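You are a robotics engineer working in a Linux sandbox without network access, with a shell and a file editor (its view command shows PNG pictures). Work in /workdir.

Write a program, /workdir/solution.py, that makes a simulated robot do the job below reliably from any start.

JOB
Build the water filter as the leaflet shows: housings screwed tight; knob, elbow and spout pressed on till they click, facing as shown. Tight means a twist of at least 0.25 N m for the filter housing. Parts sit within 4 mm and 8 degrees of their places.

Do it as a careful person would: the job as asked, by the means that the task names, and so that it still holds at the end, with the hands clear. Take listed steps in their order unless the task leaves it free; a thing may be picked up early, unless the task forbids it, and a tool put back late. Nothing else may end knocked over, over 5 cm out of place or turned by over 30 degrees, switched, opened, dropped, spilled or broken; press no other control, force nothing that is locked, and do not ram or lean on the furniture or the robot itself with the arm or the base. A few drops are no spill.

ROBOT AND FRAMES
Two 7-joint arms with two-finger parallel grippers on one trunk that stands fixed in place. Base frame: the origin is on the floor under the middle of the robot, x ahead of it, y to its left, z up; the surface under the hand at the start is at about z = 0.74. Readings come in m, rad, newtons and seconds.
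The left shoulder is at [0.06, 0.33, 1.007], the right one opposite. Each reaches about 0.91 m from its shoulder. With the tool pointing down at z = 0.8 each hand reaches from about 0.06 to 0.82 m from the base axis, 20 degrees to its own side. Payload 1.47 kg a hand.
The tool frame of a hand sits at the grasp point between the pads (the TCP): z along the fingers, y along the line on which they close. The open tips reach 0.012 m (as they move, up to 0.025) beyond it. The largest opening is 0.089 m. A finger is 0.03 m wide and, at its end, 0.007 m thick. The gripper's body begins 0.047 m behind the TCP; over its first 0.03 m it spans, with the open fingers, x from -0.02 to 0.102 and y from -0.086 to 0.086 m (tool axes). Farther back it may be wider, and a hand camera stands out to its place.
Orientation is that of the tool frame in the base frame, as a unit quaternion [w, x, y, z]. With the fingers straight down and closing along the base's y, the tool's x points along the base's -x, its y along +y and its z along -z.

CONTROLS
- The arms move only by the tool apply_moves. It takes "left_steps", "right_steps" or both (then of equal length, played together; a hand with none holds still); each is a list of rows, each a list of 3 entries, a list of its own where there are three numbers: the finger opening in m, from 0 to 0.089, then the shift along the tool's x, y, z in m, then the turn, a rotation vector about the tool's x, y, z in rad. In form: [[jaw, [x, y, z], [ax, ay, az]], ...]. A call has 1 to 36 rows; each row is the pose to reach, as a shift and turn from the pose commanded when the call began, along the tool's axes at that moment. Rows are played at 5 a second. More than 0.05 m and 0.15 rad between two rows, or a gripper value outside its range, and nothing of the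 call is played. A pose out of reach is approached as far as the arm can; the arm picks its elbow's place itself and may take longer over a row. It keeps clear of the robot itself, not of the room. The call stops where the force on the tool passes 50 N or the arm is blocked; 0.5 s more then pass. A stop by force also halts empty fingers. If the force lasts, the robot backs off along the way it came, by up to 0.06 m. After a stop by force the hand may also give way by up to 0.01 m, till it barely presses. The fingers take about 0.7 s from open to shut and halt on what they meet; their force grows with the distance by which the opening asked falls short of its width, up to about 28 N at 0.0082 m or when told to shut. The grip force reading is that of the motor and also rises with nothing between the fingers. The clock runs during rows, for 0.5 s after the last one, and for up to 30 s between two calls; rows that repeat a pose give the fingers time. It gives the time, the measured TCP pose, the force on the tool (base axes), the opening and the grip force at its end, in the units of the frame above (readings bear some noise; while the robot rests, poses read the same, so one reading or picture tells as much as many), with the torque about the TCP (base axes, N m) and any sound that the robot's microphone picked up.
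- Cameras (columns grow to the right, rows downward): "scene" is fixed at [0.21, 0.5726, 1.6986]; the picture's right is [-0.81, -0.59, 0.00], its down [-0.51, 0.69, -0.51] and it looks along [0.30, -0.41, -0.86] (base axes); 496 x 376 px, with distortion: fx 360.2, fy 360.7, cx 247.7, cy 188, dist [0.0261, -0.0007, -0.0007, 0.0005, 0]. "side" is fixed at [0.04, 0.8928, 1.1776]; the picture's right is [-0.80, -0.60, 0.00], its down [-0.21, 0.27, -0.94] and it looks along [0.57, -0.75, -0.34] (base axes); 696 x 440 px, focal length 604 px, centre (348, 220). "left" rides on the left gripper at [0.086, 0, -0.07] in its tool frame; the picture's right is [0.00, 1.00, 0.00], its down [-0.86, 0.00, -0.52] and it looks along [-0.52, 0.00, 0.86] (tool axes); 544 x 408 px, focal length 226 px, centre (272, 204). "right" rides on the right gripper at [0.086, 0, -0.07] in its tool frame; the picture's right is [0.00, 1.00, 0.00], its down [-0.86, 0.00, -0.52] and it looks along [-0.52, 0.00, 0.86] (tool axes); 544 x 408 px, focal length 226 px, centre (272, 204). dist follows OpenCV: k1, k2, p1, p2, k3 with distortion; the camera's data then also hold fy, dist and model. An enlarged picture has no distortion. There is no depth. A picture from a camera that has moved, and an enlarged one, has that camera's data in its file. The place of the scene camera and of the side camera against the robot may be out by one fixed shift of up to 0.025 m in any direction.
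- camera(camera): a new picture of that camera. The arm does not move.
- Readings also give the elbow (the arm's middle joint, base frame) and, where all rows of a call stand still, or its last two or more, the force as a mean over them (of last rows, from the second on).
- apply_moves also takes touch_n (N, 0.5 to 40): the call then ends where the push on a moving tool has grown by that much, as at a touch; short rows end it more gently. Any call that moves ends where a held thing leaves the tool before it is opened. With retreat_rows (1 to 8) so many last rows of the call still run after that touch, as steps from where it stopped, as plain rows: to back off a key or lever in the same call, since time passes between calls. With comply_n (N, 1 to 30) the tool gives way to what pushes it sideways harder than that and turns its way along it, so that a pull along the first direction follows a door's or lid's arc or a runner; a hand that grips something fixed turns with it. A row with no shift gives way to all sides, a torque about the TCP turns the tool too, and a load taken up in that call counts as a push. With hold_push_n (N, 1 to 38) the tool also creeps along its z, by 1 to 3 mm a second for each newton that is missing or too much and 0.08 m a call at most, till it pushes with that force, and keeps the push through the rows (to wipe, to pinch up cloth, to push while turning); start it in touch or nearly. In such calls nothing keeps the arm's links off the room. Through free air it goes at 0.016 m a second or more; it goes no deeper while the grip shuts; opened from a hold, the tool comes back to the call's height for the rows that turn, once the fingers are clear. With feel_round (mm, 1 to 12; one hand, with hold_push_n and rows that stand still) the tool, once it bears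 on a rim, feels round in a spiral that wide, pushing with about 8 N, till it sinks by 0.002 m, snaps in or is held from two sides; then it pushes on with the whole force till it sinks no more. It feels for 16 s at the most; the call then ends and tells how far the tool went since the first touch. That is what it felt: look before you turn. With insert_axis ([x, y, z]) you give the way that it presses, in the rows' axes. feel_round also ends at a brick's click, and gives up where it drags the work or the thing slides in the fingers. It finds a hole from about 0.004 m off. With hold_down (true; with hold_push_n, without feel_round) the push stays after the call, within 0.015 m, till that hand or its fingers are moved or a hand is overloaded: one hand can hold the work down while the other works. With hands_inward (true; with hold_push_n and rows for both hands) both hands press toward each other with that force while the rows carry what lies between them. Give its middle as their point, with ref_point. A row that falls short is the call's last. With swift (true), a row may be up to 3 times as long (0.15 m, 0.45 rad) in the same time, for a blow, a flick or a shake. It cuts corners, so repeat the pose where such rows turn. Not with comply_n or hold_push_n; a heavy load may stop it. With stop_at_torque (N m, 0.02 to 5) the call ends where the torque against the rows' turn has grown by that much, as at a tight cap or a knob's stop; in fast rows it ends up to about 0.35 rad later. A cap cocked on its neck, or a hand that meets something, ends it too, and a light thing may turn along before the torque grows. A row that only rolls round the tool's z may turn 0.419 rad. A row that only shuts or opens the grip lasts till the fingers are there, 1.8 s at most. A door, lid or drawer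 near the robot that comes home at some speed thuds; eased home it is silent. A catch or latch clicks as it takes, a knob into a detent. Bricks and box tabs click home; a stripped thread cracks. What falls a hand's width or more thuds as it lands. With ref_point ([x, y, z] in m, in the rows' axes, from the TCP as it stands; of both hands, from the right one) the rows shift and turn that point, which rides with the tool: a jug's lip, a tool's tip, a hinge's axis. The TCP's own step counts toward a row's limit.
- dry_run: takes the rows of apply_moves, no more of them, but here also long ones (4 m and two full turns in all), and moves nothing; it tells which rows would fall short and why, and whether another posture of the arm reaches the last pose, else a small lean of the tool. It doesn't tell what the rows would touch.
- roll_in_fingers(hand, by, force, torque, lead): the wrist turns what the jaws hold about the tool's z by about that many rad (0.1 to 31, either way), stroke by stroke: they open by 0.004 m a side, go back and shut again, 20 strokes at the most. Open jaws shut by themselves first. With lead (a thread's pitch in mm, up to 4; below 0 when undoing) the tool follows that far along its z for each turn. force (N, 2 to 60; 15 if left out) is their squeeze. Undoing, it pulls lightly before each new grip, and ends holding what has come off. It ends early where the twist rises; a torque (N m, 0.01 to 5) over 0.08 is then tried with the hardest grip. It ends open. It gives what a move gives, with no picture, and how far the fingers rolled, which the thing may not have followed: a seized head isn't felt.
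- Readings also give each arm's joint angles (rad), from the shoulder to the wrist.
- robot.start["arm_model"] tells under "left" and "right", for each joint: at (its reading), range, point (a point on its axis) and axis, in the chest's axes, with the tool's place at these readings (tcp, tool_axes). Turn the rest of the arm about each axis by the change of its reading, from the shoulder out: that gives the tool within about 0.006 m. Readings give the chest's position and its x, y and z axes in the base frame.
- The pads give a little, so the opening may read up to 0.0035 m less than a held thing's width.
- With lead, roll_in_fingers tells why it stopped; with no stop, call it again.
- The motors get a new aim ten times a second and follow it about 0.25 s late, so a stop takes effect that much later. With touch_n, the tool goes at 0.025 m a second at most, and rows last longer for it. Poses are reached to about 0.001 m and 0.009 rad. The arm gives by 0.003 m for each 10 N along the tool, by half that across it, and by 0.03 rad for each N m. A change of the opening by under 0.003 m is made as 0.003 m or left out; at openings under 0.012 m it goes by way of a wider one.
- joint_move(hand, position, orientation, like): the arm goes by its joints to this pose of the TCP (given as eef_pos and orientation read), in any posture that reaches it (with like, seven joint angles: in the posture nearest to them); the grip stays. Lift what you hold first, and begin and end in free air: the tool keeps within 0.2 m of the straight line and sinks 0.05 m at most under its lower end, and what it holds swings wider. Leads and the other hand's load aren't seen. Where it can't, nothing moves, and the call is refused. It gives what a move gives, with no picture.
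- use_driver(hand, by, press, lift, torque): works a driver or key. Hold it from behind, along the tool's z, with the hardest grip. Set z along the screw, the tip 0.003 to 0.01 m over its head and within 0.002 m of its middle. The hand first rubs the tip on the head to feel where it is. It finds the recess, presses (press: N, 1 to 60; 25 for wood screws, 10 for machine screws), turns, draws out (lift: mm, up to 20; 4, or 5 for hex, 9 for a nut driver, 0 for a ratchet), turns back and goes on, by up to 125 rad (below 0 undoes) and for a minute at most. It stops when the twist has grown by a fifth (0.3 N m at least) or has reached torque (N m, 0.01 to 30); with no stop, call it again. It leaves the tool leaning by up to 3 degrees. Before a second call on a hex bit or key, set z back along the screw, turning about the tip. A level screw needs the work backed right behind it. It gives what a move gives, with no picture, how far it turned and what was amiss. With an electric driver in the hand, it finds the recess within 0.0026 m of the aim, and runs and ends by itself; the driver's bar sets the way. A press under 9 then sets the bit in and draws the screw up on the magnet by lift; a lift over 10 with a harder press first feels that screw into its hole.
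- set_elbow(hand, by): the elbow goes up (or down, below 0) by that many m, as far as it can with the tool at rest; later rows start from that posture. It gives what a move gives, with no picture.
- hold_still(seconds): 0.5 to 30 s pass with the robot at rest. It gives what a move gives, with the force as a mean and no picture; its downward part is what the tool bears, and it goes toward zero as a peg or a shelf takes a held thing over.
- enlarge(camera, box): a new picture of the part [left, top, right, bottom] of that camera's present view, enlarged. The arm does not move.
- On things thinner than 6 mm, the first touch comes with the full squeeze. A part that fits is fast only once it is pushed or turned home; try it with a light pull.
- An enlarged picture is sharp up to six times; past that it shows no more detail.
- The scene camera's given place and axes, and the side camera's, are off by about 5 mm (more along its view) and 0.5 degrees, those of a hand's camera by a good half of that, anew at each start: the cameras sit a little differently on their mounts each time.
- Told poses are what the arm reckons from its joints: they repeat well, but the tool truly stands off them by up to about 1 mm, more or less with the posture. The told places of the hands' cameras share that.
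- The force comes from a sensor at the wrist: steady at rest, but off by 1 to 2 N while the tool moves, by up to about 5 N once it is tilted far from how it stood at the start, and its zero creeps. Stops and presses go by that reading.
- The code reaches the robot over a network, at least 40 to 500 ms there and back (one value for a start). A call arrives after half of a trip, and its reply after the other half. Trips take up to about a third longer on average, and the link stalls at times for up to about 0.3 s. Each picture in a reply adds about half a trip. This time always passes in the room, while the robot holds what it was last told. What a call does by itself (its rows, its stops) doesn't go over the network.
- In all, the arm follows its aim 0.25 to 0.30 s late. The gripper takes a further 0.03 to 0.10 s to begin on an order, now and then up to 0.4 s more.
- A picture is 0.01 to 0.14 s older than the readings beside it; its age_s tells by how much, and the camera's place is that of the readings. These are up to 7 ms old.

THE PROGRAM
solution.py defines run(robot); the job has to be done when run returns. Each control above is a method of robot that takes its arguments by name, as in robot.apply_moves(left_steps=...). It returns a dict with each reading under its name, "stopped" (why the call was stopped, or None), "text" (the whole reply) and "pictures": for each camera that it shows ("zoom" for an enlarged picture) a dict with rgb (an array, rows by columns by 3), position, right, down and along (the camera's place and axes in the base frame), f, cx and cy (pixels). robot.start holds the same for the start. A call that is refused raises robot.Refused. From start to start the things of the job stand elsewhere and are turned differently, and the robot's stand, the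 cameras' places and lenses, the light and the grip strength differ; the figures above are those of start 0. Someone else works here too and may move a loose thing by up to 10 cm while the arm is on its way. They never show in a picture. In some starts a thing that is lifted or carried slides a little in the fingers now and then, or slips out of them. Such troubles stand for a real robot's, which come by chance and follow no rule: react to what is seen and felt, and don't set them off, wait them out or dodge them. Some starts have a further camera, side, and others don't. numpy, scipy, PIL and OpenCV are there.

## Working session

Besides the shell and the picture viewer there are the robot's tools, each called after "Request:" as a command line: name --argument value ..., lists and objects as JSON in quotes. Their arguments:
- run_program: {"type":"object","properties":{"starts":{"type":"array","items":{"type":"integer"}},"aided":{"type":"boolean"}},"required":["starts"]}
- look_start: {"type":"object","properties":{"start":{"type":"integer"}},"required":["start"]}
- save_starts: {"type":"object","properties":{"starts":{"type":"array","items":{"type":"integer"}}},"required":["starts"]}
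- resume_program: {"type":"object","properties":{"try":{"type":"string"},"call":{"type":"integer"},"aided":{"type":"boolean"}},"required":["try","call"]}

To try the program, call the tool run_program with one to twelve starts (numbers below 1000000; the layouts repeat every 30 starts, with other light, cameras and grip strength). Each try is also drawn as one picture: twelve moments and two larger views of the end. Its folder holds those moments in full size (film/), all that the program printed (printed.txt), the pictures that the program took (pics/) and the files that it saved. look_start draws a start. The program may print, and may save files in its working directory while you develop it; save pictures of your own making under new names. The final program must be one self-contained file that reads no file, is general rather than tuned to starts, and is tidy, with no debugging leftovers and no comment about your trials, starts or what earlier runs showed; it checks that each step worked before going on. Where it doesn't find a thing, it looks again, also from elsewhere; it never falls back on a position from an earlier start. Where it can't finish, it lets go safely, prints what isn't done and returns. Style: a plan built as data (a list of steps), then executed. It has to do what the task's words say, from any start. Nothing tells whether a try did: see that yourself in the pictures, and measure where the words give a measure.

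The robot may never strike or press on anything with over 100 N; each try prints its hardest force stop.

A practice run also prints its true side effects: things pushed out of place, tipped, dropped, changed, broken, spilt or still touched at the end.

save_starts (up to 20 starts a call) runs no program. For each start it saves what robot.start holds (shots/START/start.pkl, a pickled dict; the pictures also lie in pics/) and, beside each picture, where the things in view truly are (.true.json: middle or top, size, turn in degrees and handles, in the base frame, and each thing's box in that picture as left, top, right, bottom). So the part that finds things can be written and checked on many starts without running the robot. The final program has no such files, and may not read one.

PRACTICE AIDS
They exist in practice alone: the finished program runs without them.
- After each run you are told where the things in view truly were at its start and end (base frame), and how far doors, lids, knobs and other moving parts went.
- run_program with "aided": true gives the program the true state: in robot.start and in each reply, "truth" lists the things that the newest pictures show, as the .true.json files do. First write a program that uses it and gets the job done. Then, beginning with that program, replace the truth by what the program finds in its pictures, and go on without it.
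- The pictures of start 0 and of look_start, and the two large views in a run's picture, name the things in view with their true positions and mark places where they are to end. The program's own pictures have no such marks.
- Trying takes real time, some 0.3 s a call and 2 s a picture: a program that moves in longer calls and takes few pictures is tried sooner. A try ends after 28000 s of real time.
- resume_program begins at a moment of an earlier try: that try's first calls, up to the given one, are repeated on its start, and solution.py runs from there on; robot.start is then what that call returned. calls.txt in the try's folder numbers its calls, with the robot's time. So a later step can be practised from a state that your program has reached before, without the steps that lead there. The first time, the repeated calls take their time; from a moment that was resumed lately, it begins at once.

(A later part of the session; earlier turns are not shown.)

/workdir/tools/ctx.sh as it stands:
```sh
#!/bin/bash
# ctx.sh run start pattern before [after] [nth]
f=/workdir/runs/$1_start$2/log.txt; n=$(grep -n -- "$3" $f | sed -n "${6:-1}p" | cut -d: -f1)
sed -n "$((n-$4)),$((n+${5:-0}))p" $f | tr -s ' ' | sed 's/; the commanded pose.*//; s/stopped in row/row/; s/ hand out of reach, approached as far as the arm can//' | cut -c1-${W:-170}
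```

```bash
cd /workdir; W=170 tools/ctx.sh 023 61 "faces the wrong" 22 22 | grep -av '^  \.' | cut -c1-170
```

```text
[646 1654s] . r [ 0.5967 -0.1956 0.8492] w9.7 F [ 0.6 -2.8 7.5] J3 0.0 J7 0.9 E1.24 
[646 1654s] LOWERED spout True [-3.2 3.6 -1.7]
[647 1655s] . r [ 0.5965 -0.1957 0.8491] w9.7 F [ 1.5 -2.3 8.7] J3 0.0 J7 0.9 E1.24 
[648 1656s] . r [ 0.5968 -0.1959 0.8489] w9.7 F [-0.3 -2.5 10.7] J3 0.0 J7 0.9 E1.24 
[649 1658s] . r [ 0.5967 -0.196 0.8488] w9.7 F [ 0.2 -2. 11.9] J3 0.0 J7 0.8 E1.24 
[650 1658s] . r [ 0.5968 -0.1962 0.8485] w9.7 F [-0.5 -2.1 13.8] J3 0.0 J7 0.8 E1.24 
[651 1660s] . r [ 0.5972 -0.1985 0.8476] w9.7 F [-0.7 -4.4 15.2] J3 0.0 J7 0.8 E1.24 heard: snap
[652 1660s] . r [ 0.5972 -0.1985 0.8476] w9.7 F [ 1.4 -4. 6.6] J3 0.0 J7 0.8 E1.24 
[653 1662s] . r [ 0.5973 -0.1986 0.8476] w18.3 F [0.6 0.1 0. ] J3 0.0 J7 0.8 E1.24 
[654 1666s] . r [ 0.5927 -0.2418 0.9422] w18.3 F [ 0.8 -0.1 0.1] J3 -0.1 J7 1.0 E1.27 
[654 1666s] SHORT [ 1.4 -4.1 5.4] [-0.11 0.32 -0.05 1.88 0.96 1.27 0.99]
[656 1671s] . r [ 0.5655 -0.2347 1.018 ] w18.3 F [ 0.8 -0.1 0.1] J3 0.1 J7 -1.4 E1.30 
[657 1672s] . r [ 0.563 -0.2344 1.0251] w18.3 F [ 0.9 -0.2 -0.2] J3 0.1 J7 -1.6 E1.29 
[658 1674s] . r [ 0.563 -0.2344 1.0252] w18.3 F [ 0.6 -0.3 -0.1] J3 0.1 J7 -1.6 E1.29 
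[659 1674s] locate v102 spout sup 0.44 col 0.32 moved [-4.1 -5.6 0. ] [0. 0. 8.7] 
[659 1674s] locate v102 spout sup 0.43 col 0.30 moved [-1. -0.8 0. ] [ 0. 0. -2.1] 
[659 1674s] locate v102 spout sup 0.48 col 0.39 moved [-0.9 3.3 0. ] [0. 0. 3.9] 
[659 1674s] locate v102 spout sup 0.59 col 0.53 moved [-0.9 -5.2 0. ] [0. 0. 8.] 
[659 1674s] locate v102 spout sup 0.75 col 0.65 moved [-0.1 -1. 0. ] [0. 0. 2.9] 
[659 1674s] locate v102 spout sup 0.57 col 0.64 moved [-1.8 5.1 0. ] [ 0. 0. -3.9] 
[659 1674s] locate v102 spout sup 0.52 col 0.35 moved [-3.8 1.2 0. ] [ 0. 0. -7.1] 
[659 1674s] SIGHT spout 0.6163528079311897 [ 0.5983 -0.1803 0.789 ] yaw 15.0
[659 1674s] PRINT spout pressed into the o: the spout faces the wrong way
[660 1678s] . r [ 0.5107 -0.059 0.9686] w88.8 F [ 0.5 -0.1 -0.2] J3 0.5 J7 0.6 E1.30 
[661 1679s] . r [ 0.5107 -0.0595 0.9686] w88.8 F [ 0.5 -0.1 -0.1] J3 0.5 J7 0.6 E1.30 
[662 1679s] locate v104 outline of the base sup 1.00 col 0.00 moved [-0.4 -0.4 -0. ] [ 0. 0. -0.1] 
[662 1679s] TAKE [ 0.568 -0.189 0.853] spout r c5.6 g0.0 w9 p-50 [yaw104 lean50>yaw90 lean50] to [ 0.6 -0.18 0.79]
[663 1684s] . r [ 0.5633 -0.2431 1.0247] w88.8 F [ 0.6 -0.1 -0.1] J3 0.1 J7 -1.6 E1.30 
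[664 1685s] . r [ 0.5633 -0.2429 1.0248] w88.8 F [ 0.7 -0.2 -0.1] J3 0.1 J7 -1.6 E1.30 
[666 1690s] . r [ 0.6172 -0.2433 0.9492] w25.6 F [ 0.9 -0.1 -0.4] J3 -0.1 J7 0.9 E1.22 
[667 1691s] . r [ 0.6171 -0.2433 0.9495] w25.6 F [ 0.9 -0.2 -0.1] J3 -0.1 J7 0.9 E1.22 
[668 1691s] locate v105 spout sup 0.42 col 0.34 moved [-1.1 -1.1 0. ] [0. 0. 1.1] 
[668 1691s] locate v105 spout sup 0.58 col 0.49 moved [-0.9 -5. 0. ] [0. 0. 5.2] 
[668 1691s] locate v105 spout sup 0.68 col 0.60 moved [-0.4 -5. 0. ] [0. 0. 8.1] 
[668 1691s] locate v105 spout sup 0.77 col 0.64 moved [-1.1 0.2 0. ] [ 0. 0. -0.3] 
[668 1691s] locate v105 spout sup 0.66 col 0.61 moved [-2.8 4.2 0. ] [ 0. 0. -7.2] 
[668 1691s] locate v105 spout sup 0.55 col 0.40 moved [ 0.2 -1.2 0. ] [0. 0. 3.9] 
[668 1691s] locate v105 spout sup 0.55 col 0.44 moved [-3.6 2.5 0. ] [ 0. 0. -5.4] 
[668 1691s] SIGHT spout 0.6185629567893589 [ 0.5989 -0.1801 0.789 ] yaw 14.6
[669 1694s] . r [ 0.6151 -0.2435 0.9488] w25.6 F [ 0.7 -0.1 0.1] J3 -0.1 J7 0.9 E1.22 
[670 1699s] . r [ 0.6027 -0.1988 0.8532] w25.6 F [ 0.9 0. -0.1] J3 -0.1 J7 0.8 E1.21 
[671 1701s] . r [ 0.6035 -0.1969 0.8495] w25.6 F [0.8 0.1 0.1] J3 -0.1 J7 0.8 E1.21 
[672 1703s] . r [ 0.6032 -0.1994 0.8495] w25.6 F [ 0.9 -0.1 -0.1] J3 -0.1 J7 0.8 E1.21 
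[673 1704s] . r [ 0.604 -0.1979 0.8497] w25.6 F [ 0.7 0.1 -0.1] J3 -0.1 J7 0.8 E1.21 
[674 1706s] . r [ 0.6032 -0.1979 0.8494] w9.7 F [-1.5 -0.8 -0.1] J3 -0.1 J7 0.8 E1.21 
```

```bash
cd /workdir; W=170 tools/ctx.sh 023 61 "faces the wrong" 52 0 | head -30| cut -c1-150; echo ...; tail -42 runs/023_start61/log.txt | grep -av locate | cut -c1-130
```

```text
[624 1597s] . r [ 0.565 -0.427 1.0018] w88.3 F [ 0.7 -0.4 -0.1] J3 0.1 J7 -1.6 E1.29 
[626 1602s] . r [ 0.6332 -0.4361 0.9267] w25.2 F [ 0.7 -0.3 -0.1] J3 -0.1 J7 0.9 E1.15 
[627 1603s] . r [ 0.6332 -0.4345 0.9263] w25.2 F [ 0.7 0. -0.1] J3 -0.1 J7 0.9 E1.15 
[628 1603s] locate v99 spout sup 0.37 col 0.25 moved [1.6 3. 0. ] [ 0. -0. -6.] 
[628 1603s] locate v99 spout sup 0.48 col 0.36 moved [-0.6 -6.7 0. ] [-0. -0. 9.2] 
[628 1603s] locate v99 spout sup 0.61 col 0.52 moved [ 0.2 -6. 0. ] [-0. 0. 8.1] 
[628 1603s] locate v99 spout sup 0.68 col 0.60 moved [-0.1 -0.3 0. ] [ 0. -0. -0.3] 
[628 1603s] locate v99 spout sup 0.57 col 0.47 moved [-1. 2.1 0. ] [ 0. 0. -3.8] 
[628 1603s] locate v99 spout sup 0.51 col 0.41 moved [-0.8 -0. 0. ] [ 0. -0. -2.9] 
[628 1603s] locate v99 spout sup 0.53 col 0.38 moved [-2.6 -0.7 0. ] [-0. -0. -7.5] 
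[628 1603s] SIGHT spout 0.6236014352980763 [ 0.6213 -0.3712 0.768 ] yaw 11.7
[629 1606s] . r [ 0.6339 -0.4354 0.9262] w25.2 F [ 0.3 0. -0.2] J3 -0.1 J7 0.9 E1.15 
[630 1611s] . r [ 0.6242 -0.391 0.831 ] w25.2 F [ 0.8 -0.2 -0.1] J3 -0.1 J7 0.7 E1.15 
[631 1613s] . r [ 0.6233 -0.3893 0.8265] w25.2 F [ 0.7 -0.1 0.1] J3 -0.1 J7 0.7 E1.15 
[632 1614s] . r [ 0.6254 -0.3896 0.8285] w25.2 F [ 0.8 0.1 -0.1] J3 -0.1 J7 0.7 E1.15 
[633 1616s] . r [ 0.6254 -0.3896 0.8286] w9.7 F [ 0.8 0.1 -0.1] J3 -0.1 J7 0.7 E1.15 
[634 1619s] . r [ 0.6255 -0.3894 0.8636] w9.7 F [ 0.8 0. -0.9] J3 -0.1 J7 0.8 E1.17 
[635 1621s] . r [ 0.6007 -0.1999 0.8924] w9.7 F [ 0.3 0.1 -0.9] J3 -0.0 J7 1.0 E1.25 
[636 1622s] . r [ 0.601 -0.1997 0.8925] w9.7 F [ 0.6 -0.1 -0.9] J3 -0.0 J7 1.0 E1.25 
[637 1622s] locate v101 spout HELD sup 0.63 col 0.26 moved [-0. 0. 10.2] [-1.2 -0. -0. ] 
[637 1622s] locate v101 spout HELD sup 0.64 col 0.26 moved [ 0. 0. 10.1] [-0. -0. 0.] 
[637 1622s] held v101 spout True moved [-0.2 -0.3 0. ] [ 0. -0. 0.3] 
[638 1624s] . r [ 0.6011 -0.1997 0.8923] w9.7 F [ 0.9 0.1 -0.7] J3 -0.0 J7 0.9 E1.25 
[639 1626s] . r [ 0.5994 -0.1989 0.892 ] w9.7 F [ 0.5 0. -0.6] J3 -0.0 J7 0.9 E1.25 
[640 1627s] . r [ 0.6001 -0.1989 0.8915] w9.7 F [ 0.9 -0.2 -0.6] J3 -0.0 J7 0.9 E1.25 
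[641 1630s] . r [ 0.6001 -0.199 0.8717] w9.7 F [ 0.6 -0.1 -0.6] J3 -0.0 J7 0.9 E1.24 
[642 1632s] . r [ 0.6 -0.1987 0.8632] w9.7 F [ 0.1 -0.5 -0.1] J3 -0.0 J7 0.9 E1.24 row 8 (right hand): TOUCH
[643 1634s] . r [ 0.5999 -0.1996 0.8621] w9.7 F [-0.4 -0.5 -0.8] J3 -0.0 J7 0.9 E1.24 row 6 (right hand): TOUCH
[644 1652s] . r [ 0.5966 -0.1956 0.8492] w9.7 F [ 0.2 -3.8 7.4] J3 0.0 J7 0.9 E1.24 the right tool went since the first touch: [-0.0035, 0.0034, -0.00
[645 1653s] . r [ 0.5967 -0.1955 0.8492] w9.7 F [ 0.6 -3.5 7.8] J3 0.0 J7 0.9 E1.24 
...
[678 1711s] held v107 spout True moved [ 0.6 -0.1  0.5] [-0.  0.  0.] 
[679 1713s]   . r [ 0.5998 -0.1982  0.8922] w9.7 F [ 0.8 -0.1 -0.9] J3 -0.1 J7 0.9 E1.25 
[680 1716s]   . r [ 0.6002 -0.1979  0.8726] w9.7 F [ 0.9 -0.1 -0.9] J3 -0.1 J7 0.9 E1.25 
[681 1718s]   . r [ 0.6001 -0.198   0.865 ] w9.7 F [ 0.3  0.3 -0.6] J3 -0.1 J7 0.9 E1.24 stopped in row 8 (right hand): TOUCH; the
[682 1720s]   . r [ 0.599  -0.197   0.8625] w9.7 F [ 0.1  1.3 -0.2] J3 -0.1 J7 0.9 E1.24 stopped in row 6 (right hand): TOUCH; the
[683 1724s]   . r [ 0.5983 -0.197   0.8509] w9.7 F [ 0.9 -0.3  0.9] J3 -0.1 J7 0.8 E1.24 stopped in row 2 (right hand): it sank an
[683 1724s] LOWERED spout True [-1.6  1.6 -0.6]
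[684 1725s]   . r [ 0.5983 -0.197   0.8508] w9.7 F [ 0.6 -0.1  2.3] J3 -0.1 J7 0.8 E1.24 
[685 1726s]   . r [ 0.5984 -0.1971  0.8508] w9.7 F [-0.2 -0.3  4.3] J3 -0.1 J7 0.8 E1.24 
[686 1727s]   . r [ 0.5986 -0.1971  0.8507] w9.7 F [-1.1 -0.5  6.1] J3 -0.1 J7 0.8 E1.24 
[687 1728s]   . r [ 0.5986 -0.1972  0.8506] w9.7 F [-1.  -0.5  9.2] J3 -0.1 J7 0.8 E1.24 
[688 1729s]   . r [ 0.5985 -0.1974  0.8505] w9.7 F [-1.2 -0.4 10.7] J3 -0.1 J7 0.8 E1.24 
[689 1730s]   . r [ 0.5986 -0.1974  0.8504] w9.7 F [-1.7 -0.6 12.4] J3 -0.1 J7 0.8 E1.24 
[690 1731s]   . r [ 0.5984 -0.1975  0.8504] w9.7 F [-0.9 -0.3 13.7] J3 -0.1 J7 0.8 E1.24 
[691 1732s]   . r [ 0.5981 -0.1989  0.8493] w9.7 F [-2.  -1.5 13.8] J3 -0.1 J7 0.8 E1.24  heard: snap
[692 1733s]   . r [ 0.5981 -0.1989  0.8493] w9.7 F [1.1 0.2 0.6] J3 -0.1 J7 0.8 E1.24 
[693 1734s]   . r [ 0.5981 -0.1989  0.8492] w18.3 F [ 0.8  0.  -0.3] J3 -0.1 J7 0.8 E1.24 
[694 1738s]   . r [ 0.5987 -0.2459  0.949 ] w18.3 F [ 0.9 -0.1 -0.4] J3 -0.1 J7 1.0 E1.26 
[696 1743s]   . r [ 0.5671 -0.2344  1.0187] w18.3 F [ 0.7 -0.1 -0.1] J3 0.1 J7 -1.4 E1.29 
[697 1744s]   . r [ 0.5635 -0.2338  1.0252] w18.3 F [ 0.9 -0.1 -0.1] J3 0.1 J7 -1.6 E1.29 
[698 1745s]   . r [ 0.5636 -0.234   1.025 ] w18.3 F [ 0.8 -0.1 -0.3] J3 0.1 J7 -1.6 E1.29 
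[699 1745s] SIGHT spout 0.5763653711583488 [ 0.5981 -0.1806  0.789 ] yaw 1.4
[699 1745s] DONE spout pressed into the outlet
[700 1749s]   . r [ 0.4841 -0.2723  0.9784] w88.3 F [ 0.6 -0.2  0. ] J3 0.0 J7 -2.2 E1.30 
[702 1752s]   . r [ 0.652  -0.234   0.9725] w88.3 F [ 0.7 -0.1 -0.3] J3 0.1 J7 -1.8 E1.20 
[704 1754s]   . r [ 0.5734 -0.1811  0.974 ] w88.3 F [ 0.7 -0.2 -0.2] J3 0.1 J7 -2.0 E1.28 
[705 1754s] doubtful v112 []
[705 1754s] claim  LEFT []
[705 1754s] DONE last look
[705 1754s] DONE letting go
[705 1754s] DONE hands clear
[706 1758s]   . r [ 0.3334 -0.517   1.0394] w88.3 F [ 0.6  0.1 -0.2] J3 -0.2 J7 -1.8 E1.29 
[706 1758s] DONE hands clear
[706 1758s] PRINT The water filter is built.
```

View /workdir/runs/023_start61/film.png

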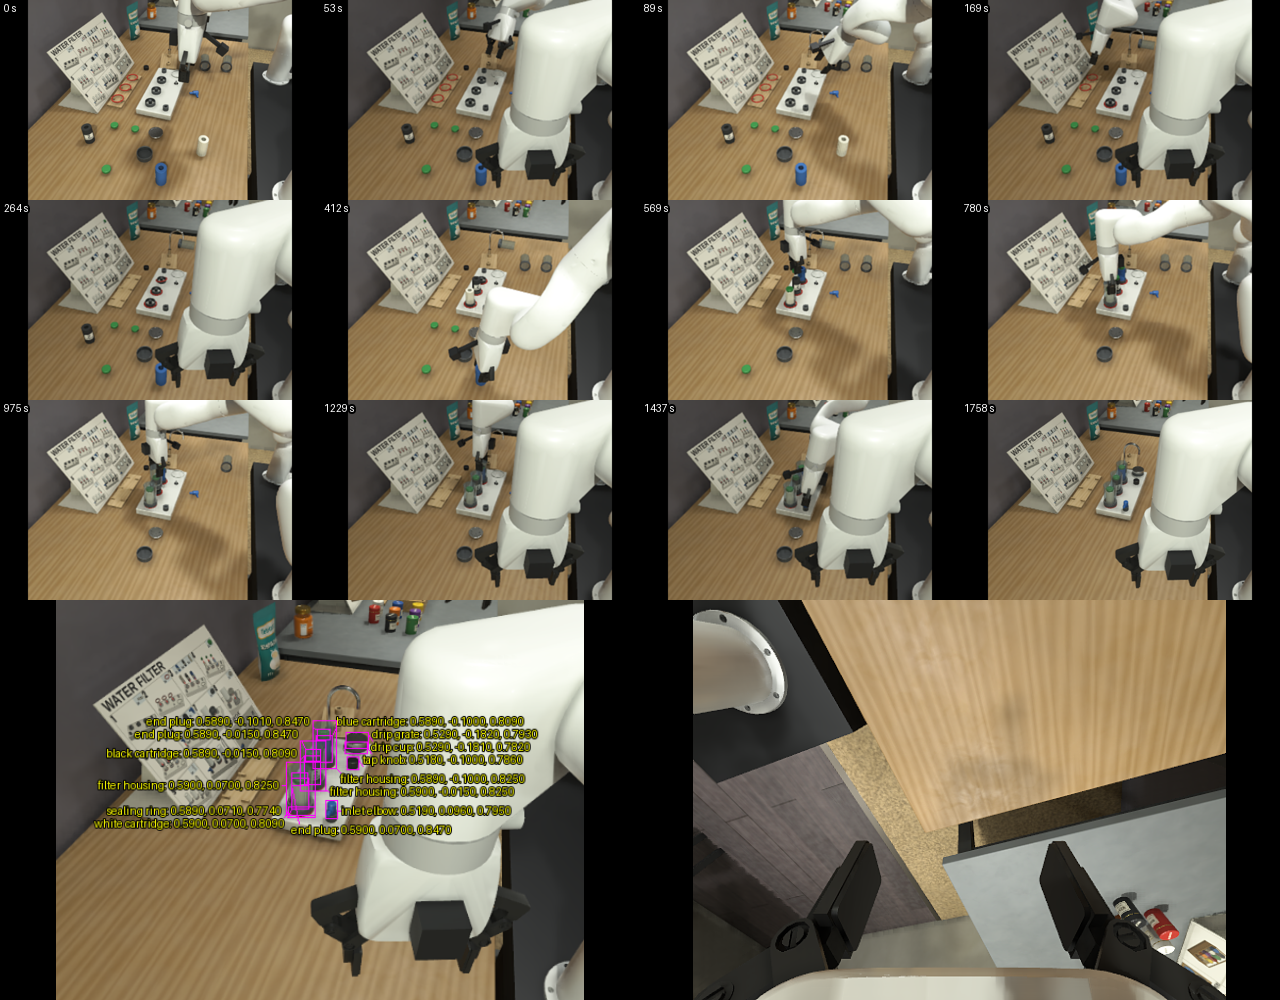

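```bash
cd /workdir; cat runs/01[5-9]_*/printed.txt runs/02*/printed.txt 2>/dev/null | sed 's/^[^:]*: //' | sed 's/\(white\|black\|blue\) cart/cart/' | sort | uniq -c | sort -rn | head -50 | cut -c1-130; ls -d runs/01[5-9]_* runs/02* | wc -l; grep -al "spout slipped" runs/*/printed.txt; grep -ah "LOWERED spout" runs/02[123]*/log.txt | cut -d']' -f2- | tr '\n' ';'
```

```text
     39 The water filter is built.
     27 the drip cup does not sit in its place
     25 the left hand cannot reach its place
     22 no hand can take the sealing ring there
     21 the drip cup does not go in
     21 no hand can take the end plug there
     20 can't multiply sequence by non-int of type 'numpy.bool'
     17 the inlet elbow does not sit in its place
     16 the filter housing is not where it was
     14 no hand can take the spout there
     13 the sealing ring did not come between the fingers
     12   return _methods._mean(a, axis=axis, dtype=dtype,
     12   ret = ret.dtype.type(ret / rcount)
     11 the inlet elbow slipped out of the fingers
      8 the end plug did not come between the fingers
      8 the cartridge slipped out of the fingers
      8 it found no way there; nothing moved
      8 elbow pressed into the inlet.
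      7 the spout did not click
      7 the sealing ring is not where it was
      7 the inlet elbow was in the fingers' way
      7 no hand can take the inlet elbow there
      7 no hand can take the filter housing there
      6 the spout was not found
      6 the inlet elbow was not found
      6 the inlet elbow is not where it was
      6 the filter housing does not come free
      6 cup into its seat.
      5 the spout does not come free
      5 the right hand cannot reach its place
      5 the inlet elbow does not come free
      5 the filter housing has turned in the fingers
      5 the end plug slipped out of the fingers
      5 the cartridge is not in its place
      5 housing screwed onto the right neck.
      5 Traceback (most recent call last):
      5   File "<frozen runpy>", line 88, in _run_code
      5   File "<frozen runpy>", line 203, in _run_module_as_main
      4 the spout does not sit in its place
      4 the sealing ring slipped out of the fingers
      4 the sealing ring is not on its neck
      4 spout pressed into the outlet.
      3 the tap knob is not where it was
      3 the left hand met something
      3 the inlet elbow cannot be set down
      3 the filter housing slipped out of the fingers
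85
runs/015_start2/printed.txt
runs/015_start4/printed.txt
 LOWERED spout True [ 0.2 -2.1  0.4]; LOWERED spout True [-1.2  1.5 -1.6]; LOWERED spout True [ 0.9  1.9 -1.1]; LOWERED spout True [-0.1  0.8  1. ]; LOWERED spout True [-0.1 -0.9  0.4]; LOWERED spout True [ 0.4 -0.1  0.6]; LOWERED spout True [ 0.6 -0.1  1. ]; LOWERED spout True [-0.4 -0.5  0.5]; LOWERED spout True [ 0.2 -0.7  0.2]; LOWERED spout True [ 0.6 -0.4  0.6]; LOWERED spout True [0.4 0.3 1. ]; LOWERED spout True [ 0.5 -0.7 -1. ]; LOWERED spout True [ 0.4  0.5 -0.3]; LOWERED spout True [-0.2 -0.1 -0.3]; LOWERED spout True [ 0.8 -1.1  0.1]; LOWERED spout True [ 1.   0.3 -0.7]; LOWERED spout True [ 0.5 -0.1  0.8]; LOWERED spout True [0.8 0.2 0.5]; LOWERED spout True [ 0.5 -0.1  0.1]; LOWERED spout True [-0.   0.3 -0.2]; LOWERED spout True [-0.1 -0.6  1.4]; LOWERED spout True [ 0.3 -0.9 -0.4]; LOWERED spout True [ 0.5 -0.4  0. ]; LOWERED spout True [-0.   0.2  1.1]; LOWERED spout True [-0.5 -0.2  1.1]; LOWERED spout True [-3.2  3.6 -1.7]; LOWERED spout True [-1.6  1.6 -0.6]; LOWERED spout True [-0.1 -0.8  1.1]; LOWERED spout True [0.8 0.1 1.3]; LOWERED spout True [-0.1 -0.3  0.5]; LOWERED spout True [0.5 0.  0.4]; LOWERED spout True [-0.3  0.6 -0.2]; LOWERED spout True [ 0.9 -0.1  3.2]; LOWERED spout True [-0.1 -0.9  0.1];
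```

```bash
cd /workdir; cat tools/sub.py; sed -n 1,44p exp/dbg.py | cut -c1-220
```

```text
def sub(f,a,b):
    import glob
    f=glob.glob('/workdir/src/%s*'%f)[0] if f[0].isdigit() else f
    s=open(f).read(); assert s.count(a)==1,(f,a,s.count(a)); open(f,'w').write(s.replace(a,b))
def between(f,a,b,new):
    import glob
    f=glob.glob('/workdir/src/%s*'%f)[0] if f[0].isdigit() else f
    s=open(f).read(); i=s.index(a); j=s.index(b,i) if b else len(s); open(f,'w').write(s[:i]+new+s[j:])


# ---- development hooks
import pickle, time, glob, os, traceback
np.set_printoptions(precision=4, suppress=True, linewidth=250)
_views = []; _log = open('log.txt', 'w'); _state = dict(calls=0, t=0, truth=None, known={})
def log(*a): print('[%d %.0fs]' % (_state['calls'], _state['t']), *a, file=_log, flush=True)
_print = print
def print(*a, **k):
    if 'file' not in k: log('PRINT', *a)
    _print(*a, **k)
def mm(v): return (np.asarray(v)*1000).round(1)
_oldpic = Hand.picture
def _pic(self, box):
    v = _oldpic(self, box)
    _views.append(None); v.number = len(_views)
    w = _state.get('worker')
    pickle.dump(dict(side=self.side, opening=v.opening, lens=self.lens_error, offset=self.offset, wood=self.wood, truth=_state['truth'], call=_state['calls'],
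        held=self.held and self.held.kind.name, hold=self.hold, things=w and [(t.kind.name, t.pose, t.built_in) for t in w.scene.things],
        pic=dict(rgb=(v.rgb*255).round().astype('u1'), position=v.told[:3,3], right=v.told[:3,0], down=v.told[:3,1], along=v.told[:3,2], f=v.focal, cx=v.principal[0]+.5, cy=v.principal[1]+.5)), open('v%03d.pkl' % v.numbe
    return v
Hand.picture = _pic
_oldread = Hand.read
def _read(self, reply):
    r = _oldread(self, reply)
    if reply is not self.robot.start:
        _state['calls'] += 1; _state['text'] = reply['text']
        _state['t'] = reply.get('time', _state['t'])
        if reply.get('truth'): _state['truth'] = reply['truth']
        if self.side + '_eef_pos' in reply:
            extra = [l for l in reply['text'].split('\n')[1:] if any(k in l for k in ('reach', 'sound', 'heard', 'click', 'felt', 'feel', 'rolled', 'thud', 'since'))]
            st = str(reply['stopped'] or '').replace('the force on the tool changed by as much as was asked', 'TOUCH')[:90]
            log('  .', self.side[0], self.pose[:3,3], 'w%.1f' % (self.opening*1000), 'F', self.force.round(1), 'J3 %.1f J7 %.1f E%.2f' % (self.joints[2], self.joints[6], self.elbow[2]), st, *[e[:170] for e in extra])
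    return r
Hand.read = _read
def _wrap(cls, name, show):
    old = getattr(cls, name)
    def new(self, *a, **k):
        return show(old, self, *a, **k)
    setattr(cls, name, new)
_oldlocate = locate
def locate(kind, T, views, spans, screens=(), pivot=None):
    R, s = _oldlocate(kind, T, views, spans, screens, pivot)
    if len(views) <= 2 and _state.get('surveyed'):
```

```bash
cd /workdir; for f in e16 e17 e18; do echo "== $f"; cut -c1-200 exp/$f.py | head -40; done; sed -n 60,112p exp/dbg.py | cut -c1-160 | grep -n "def \|_wrap" | tr '\n' ';' | cut -c1-1500; cat tools/lib.py | cut -c1-200 | head -30
```

```text
== e16

def ring_state(worker, hand, seat, tag):
    v = hand.view_of(carry(seat, RING.cloud), 0.015)
    scr = worker.scene.screens(worker.scene.every(RING))
    T, s = fit(RING, seat, [v], (1,1,0,0,0,0), screens=scr)
    c = seat[:3,3]; t = min([t for t in _state['truth'] if t['name']=='sealing ring'], key=lambda t: np.linalg.norm(t['centre']-c))
    log('RING', tag, 'v%d' % v.number, 'sup %.2f' % s, mm((T-seat)[:2,3]), 'truth', mm(t['centre']-c), t['tilt'])
    return t['centre'][2] < 0.776
def upright_over(worker, hand, seat, z, opening, yaws=YAWS):
    room = Room(worker.scene, worker.scene.every(RING))
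    return min((tool_pose(carry(seat, (0, 0, z + tip_reach(opening))), yaw * DEG) for yaw in yaws), key=lambda T: hand.strain(T) + room.crowding(raised(T, 0.004), opening))
def spread(worker, hand, seat):
    T = upright_over(worker, hand, seat, 15.3*MM, 0.02)
    hand.set_jaw(0.015)
    worker.travel(hand, raised(T, 0.03)); hand.go_exactly(raised(T, 0.012))
    log('spread touch', hand.go(raised(T, -0.002), 0.002, touch_n=2), mm(hand.pose[2,3]-T[2,3]))
    hand.go(raised(hand.aim, 0.0008))
    hand.set_jaw(0.024); hand.set_jaw(0.015)
    hand.go(raised(T, 0.06), 0.015)
def smooth(worker, hand, seat):
    T = upright_over(worker, hand, seat, 4*MM, 0.047)
    worker.travel(hand, raised(T, 0.04), 0.047); hand.go_exactly(raised(T, 0.022))
    log('smooth touch', hand.go(raised(T, -0.002), 0.003, touch_n=3), mm(hand.pose[2,3]-T[2,3]))
    hand.go(raised(T, 0.07), 0.015)
def weigh(hand):
    hand.play([hand.aim]*4); return hand.force.copy()
def run(robot):
    worker = Worker(robot); worker.survey(); scene = worker.scene; base = scene.every(BASE)[0]
    rng = np.random.default_rng(int(abs(base.pose[1,3])*1e6))
    for step, off in zip(PLAN[:3], (0, 2.0, 3.5)):
      try:
        seat = base.pose @ step.seat; a = rng.uniform(0, 6.28)
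        target = Target(pose(around(np.array(a))*off*MM) @ raised(seat, step.short*MM), True, base, 0)
        route = min((find_route(worker.hands, t, target, scene) for t in scene.every(RING) if not t.built_in), key=route_cost)
        move = route[0]; move.thing.built_in = True
        worker.take(move); worker.put(move.hand, move.target); hand = move.hand
        worker.let_go(hand, seat)
        if not ring_state(worker, hand, seat, 'off%.1f' % off):
            spread(worker, hand, seat)
            if not ring_state(worker, hand, seat, 'spread'):
== e17

_first = set()
def _lu(old, self, hand, target):
    T = old(self, hand, target); k = hand.held.kind; key = (k.name, round(T[1,3], 2))
    rng = np.random.default_rng(int(abs(T[1,3])*1e7))
    if key not in _first and target.mate is not None and target.pose[2,2] > 0.99:
        _first.add(key)
        if k is RING: T = pose(around(np.array(rng.uniform(0, 6.28)))*2.5*MM) @ T
        if k in (ELBOW, SPOUT) and abs(heading(T[:3,0])) < 0.05:
            e = rng.choice([0, 6, -12, 20]); log('YAWERR', k.name, e); T = T @ turn(Z, e*DEG)
    return T
_wrap(Worker, 'line_up', _lu)
== e18

def run(robot):
    w=Worker(robot); L,R=w.hands
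    for h in w.hands: w.park(h)
    def dry(hand,poses):
        back=inverse(hand.aim)
        rows=[[hand.jaw,(back@T)[:3,3].tolist(),rotation_vector(hand.aim,T).tolist()] for T in poses]
        t=time.time()
        try: r=robot.dry_run(**{hand.side+'_steps':rows})
        except Exception as e: _print('REF',e); return
        _print(len(rows),'%.1fs'%(time.time()-t),{k:v for k,v in r.items() if k!='pictures'})
    A=tool_pose((0.5,0.1,0.85),110*DEG)
    dry(L,L.between(L.aim,A,0.15,0.6))
    B=tool_pose((0.32,-0.2,0.78),230*DEG)@turn(Y,-40*DEG)
    dry(L,L.between(L.aim,B,0.15,0.6)+L.between(B,A,0.15,0.6))
    B=tool_pose((0.32,-0.4,0.78),230*DEG)@turn(Y,40*DEG)
    dry(L,L.between(L.aim,B,0.15,0.6)+L.between(B,A,0.15,0.6))
    B=tool_pose((0.99,-0.4,0.78),230*DEG)
    dry(L,L.between(L.aim,B,0.15,0.6)+L.between(B,A,0.15,0.6))
2:_wrap(Worker, 'survey', _survey);3:def _lower(old, self, hand, T, depth):;5:_wrap(Worker, 'lower', _lower);6:def describe(m):;11:def _take(old, self, move, **k):;13:_wrap(Worker, 'approach', _take);14:def _init(old, self, robot):;16:_wrap(Worker, '__init__', _init);17:def _claim(old, self, wanted, finds, *a):;20:_wrap(Scene, 'claim', _claim);22:def _play(old, self, poses, **k):;26:_wrap(Hand, 'play', _play);28:def attempt(words, action, *arguments):;36:def ring_on_neck(worker, hand, ring, seat):;38:def _sight(old, self, thing, views, span):;42:_wrap(Worker, 'sight', _sight);43:def _mb(old, self, T):;45:_wrap(Scene, 'move_base', _mb);46:def _doubt(old, self, views):;48:_wrap(Scene, 'doubtful', _doubt);49:def _miss(old, self, stops):;53:_wrap(Hand, 'first_miss', _miss);
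import sys, os, glob, pickle, time, json
os.environ['OMP_NUM_THREADS']='1'; os.environ['OPENBLAS_NUM_THREADS']='1'
src=''.join(open(f).read() for f in sorted(glob.glob('/workdir/src/*.py')))
exec(compile(src,'src','exec'))
np.set_printoptions(precision=4, suppress=True, linewidth=200)
class FakeRobot:
    def __init__(s,n): s.start=pickle.load(open(f'/workdir/shots/{n%30}/start.pkl','rb'))
def load_view(path,hands):
    d=pickle.load(open(path,'rb')); h=hands[d['side']]; h.opening=d['opening']
    v=View(h,d['pic']); v.saved=d; return v
def load_run(dirn,n):
    r=FakeRobot(n); hands={s:Hand(r,s) for s in ('left','right')}
    return hands,[load_view(f,hands) for f in sorted(glob.glob(dirn+'/v*.pkl'))]
def survey_dir(n): return '/workdir/runs/%s_start%d'%('011' if n==0 else '012',n)
def bgr(v): return cv2.cvtColor((v.rgb*255).astype('u1'),cv2.COLOR_RGB2BGR)
def draw(v,things,scale=1,img=None,col=(0,255,0),screens=()):
    if img is None: img=cv2.resize(bgr(v),None,fx=scale,fy=scale,interpolation=cv2.INTER_CUBIC)
    for kind,T in things:
        m=v.visible_edges(T,kind,screens)
        for p in m.pixels: cv2.circle(img,(int(round(((p[0]+.5)*scale-.5)*16)),int(round(((p[1]+.5)*scale-.5)*16))),int(16*0.8),col,-1,cv2.LINE_AA,4)
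    return img
def montage(imgs,cols,path,scale=1):
    h=max(i.shape[0] for i in imgs); w=max(i.shape[1] for i in imgs); rows=(len(imgs)+cols-1)//cols
    out=np.zeros((rows*h,cols*w,3),'u1')
    for k,i in enumerate(imgs): out[k//cols*h:k//cols*h+i.shape[0],k%cols*w:k%cols*w+i.shape[1]]=i
    cv2.imwrite(path,cv2.resize(out,None,fx=scale,fy=scale,interpolation=cv2.INTER_AREA))
KINDS={k.name:k for k in [BASE,RING,PLUG,HOUSING,KNOB,ELBOW,CUP,GRATE,SPOUT,RACK,STAND,LEAFLET,*CARTRIDGES.values()]}
def load_scene(n):
    d={}
    for f in glob.glob('/workdir/exp/scenes*.pkl'): d.update(pickle.load(open(f,'rb')))
```

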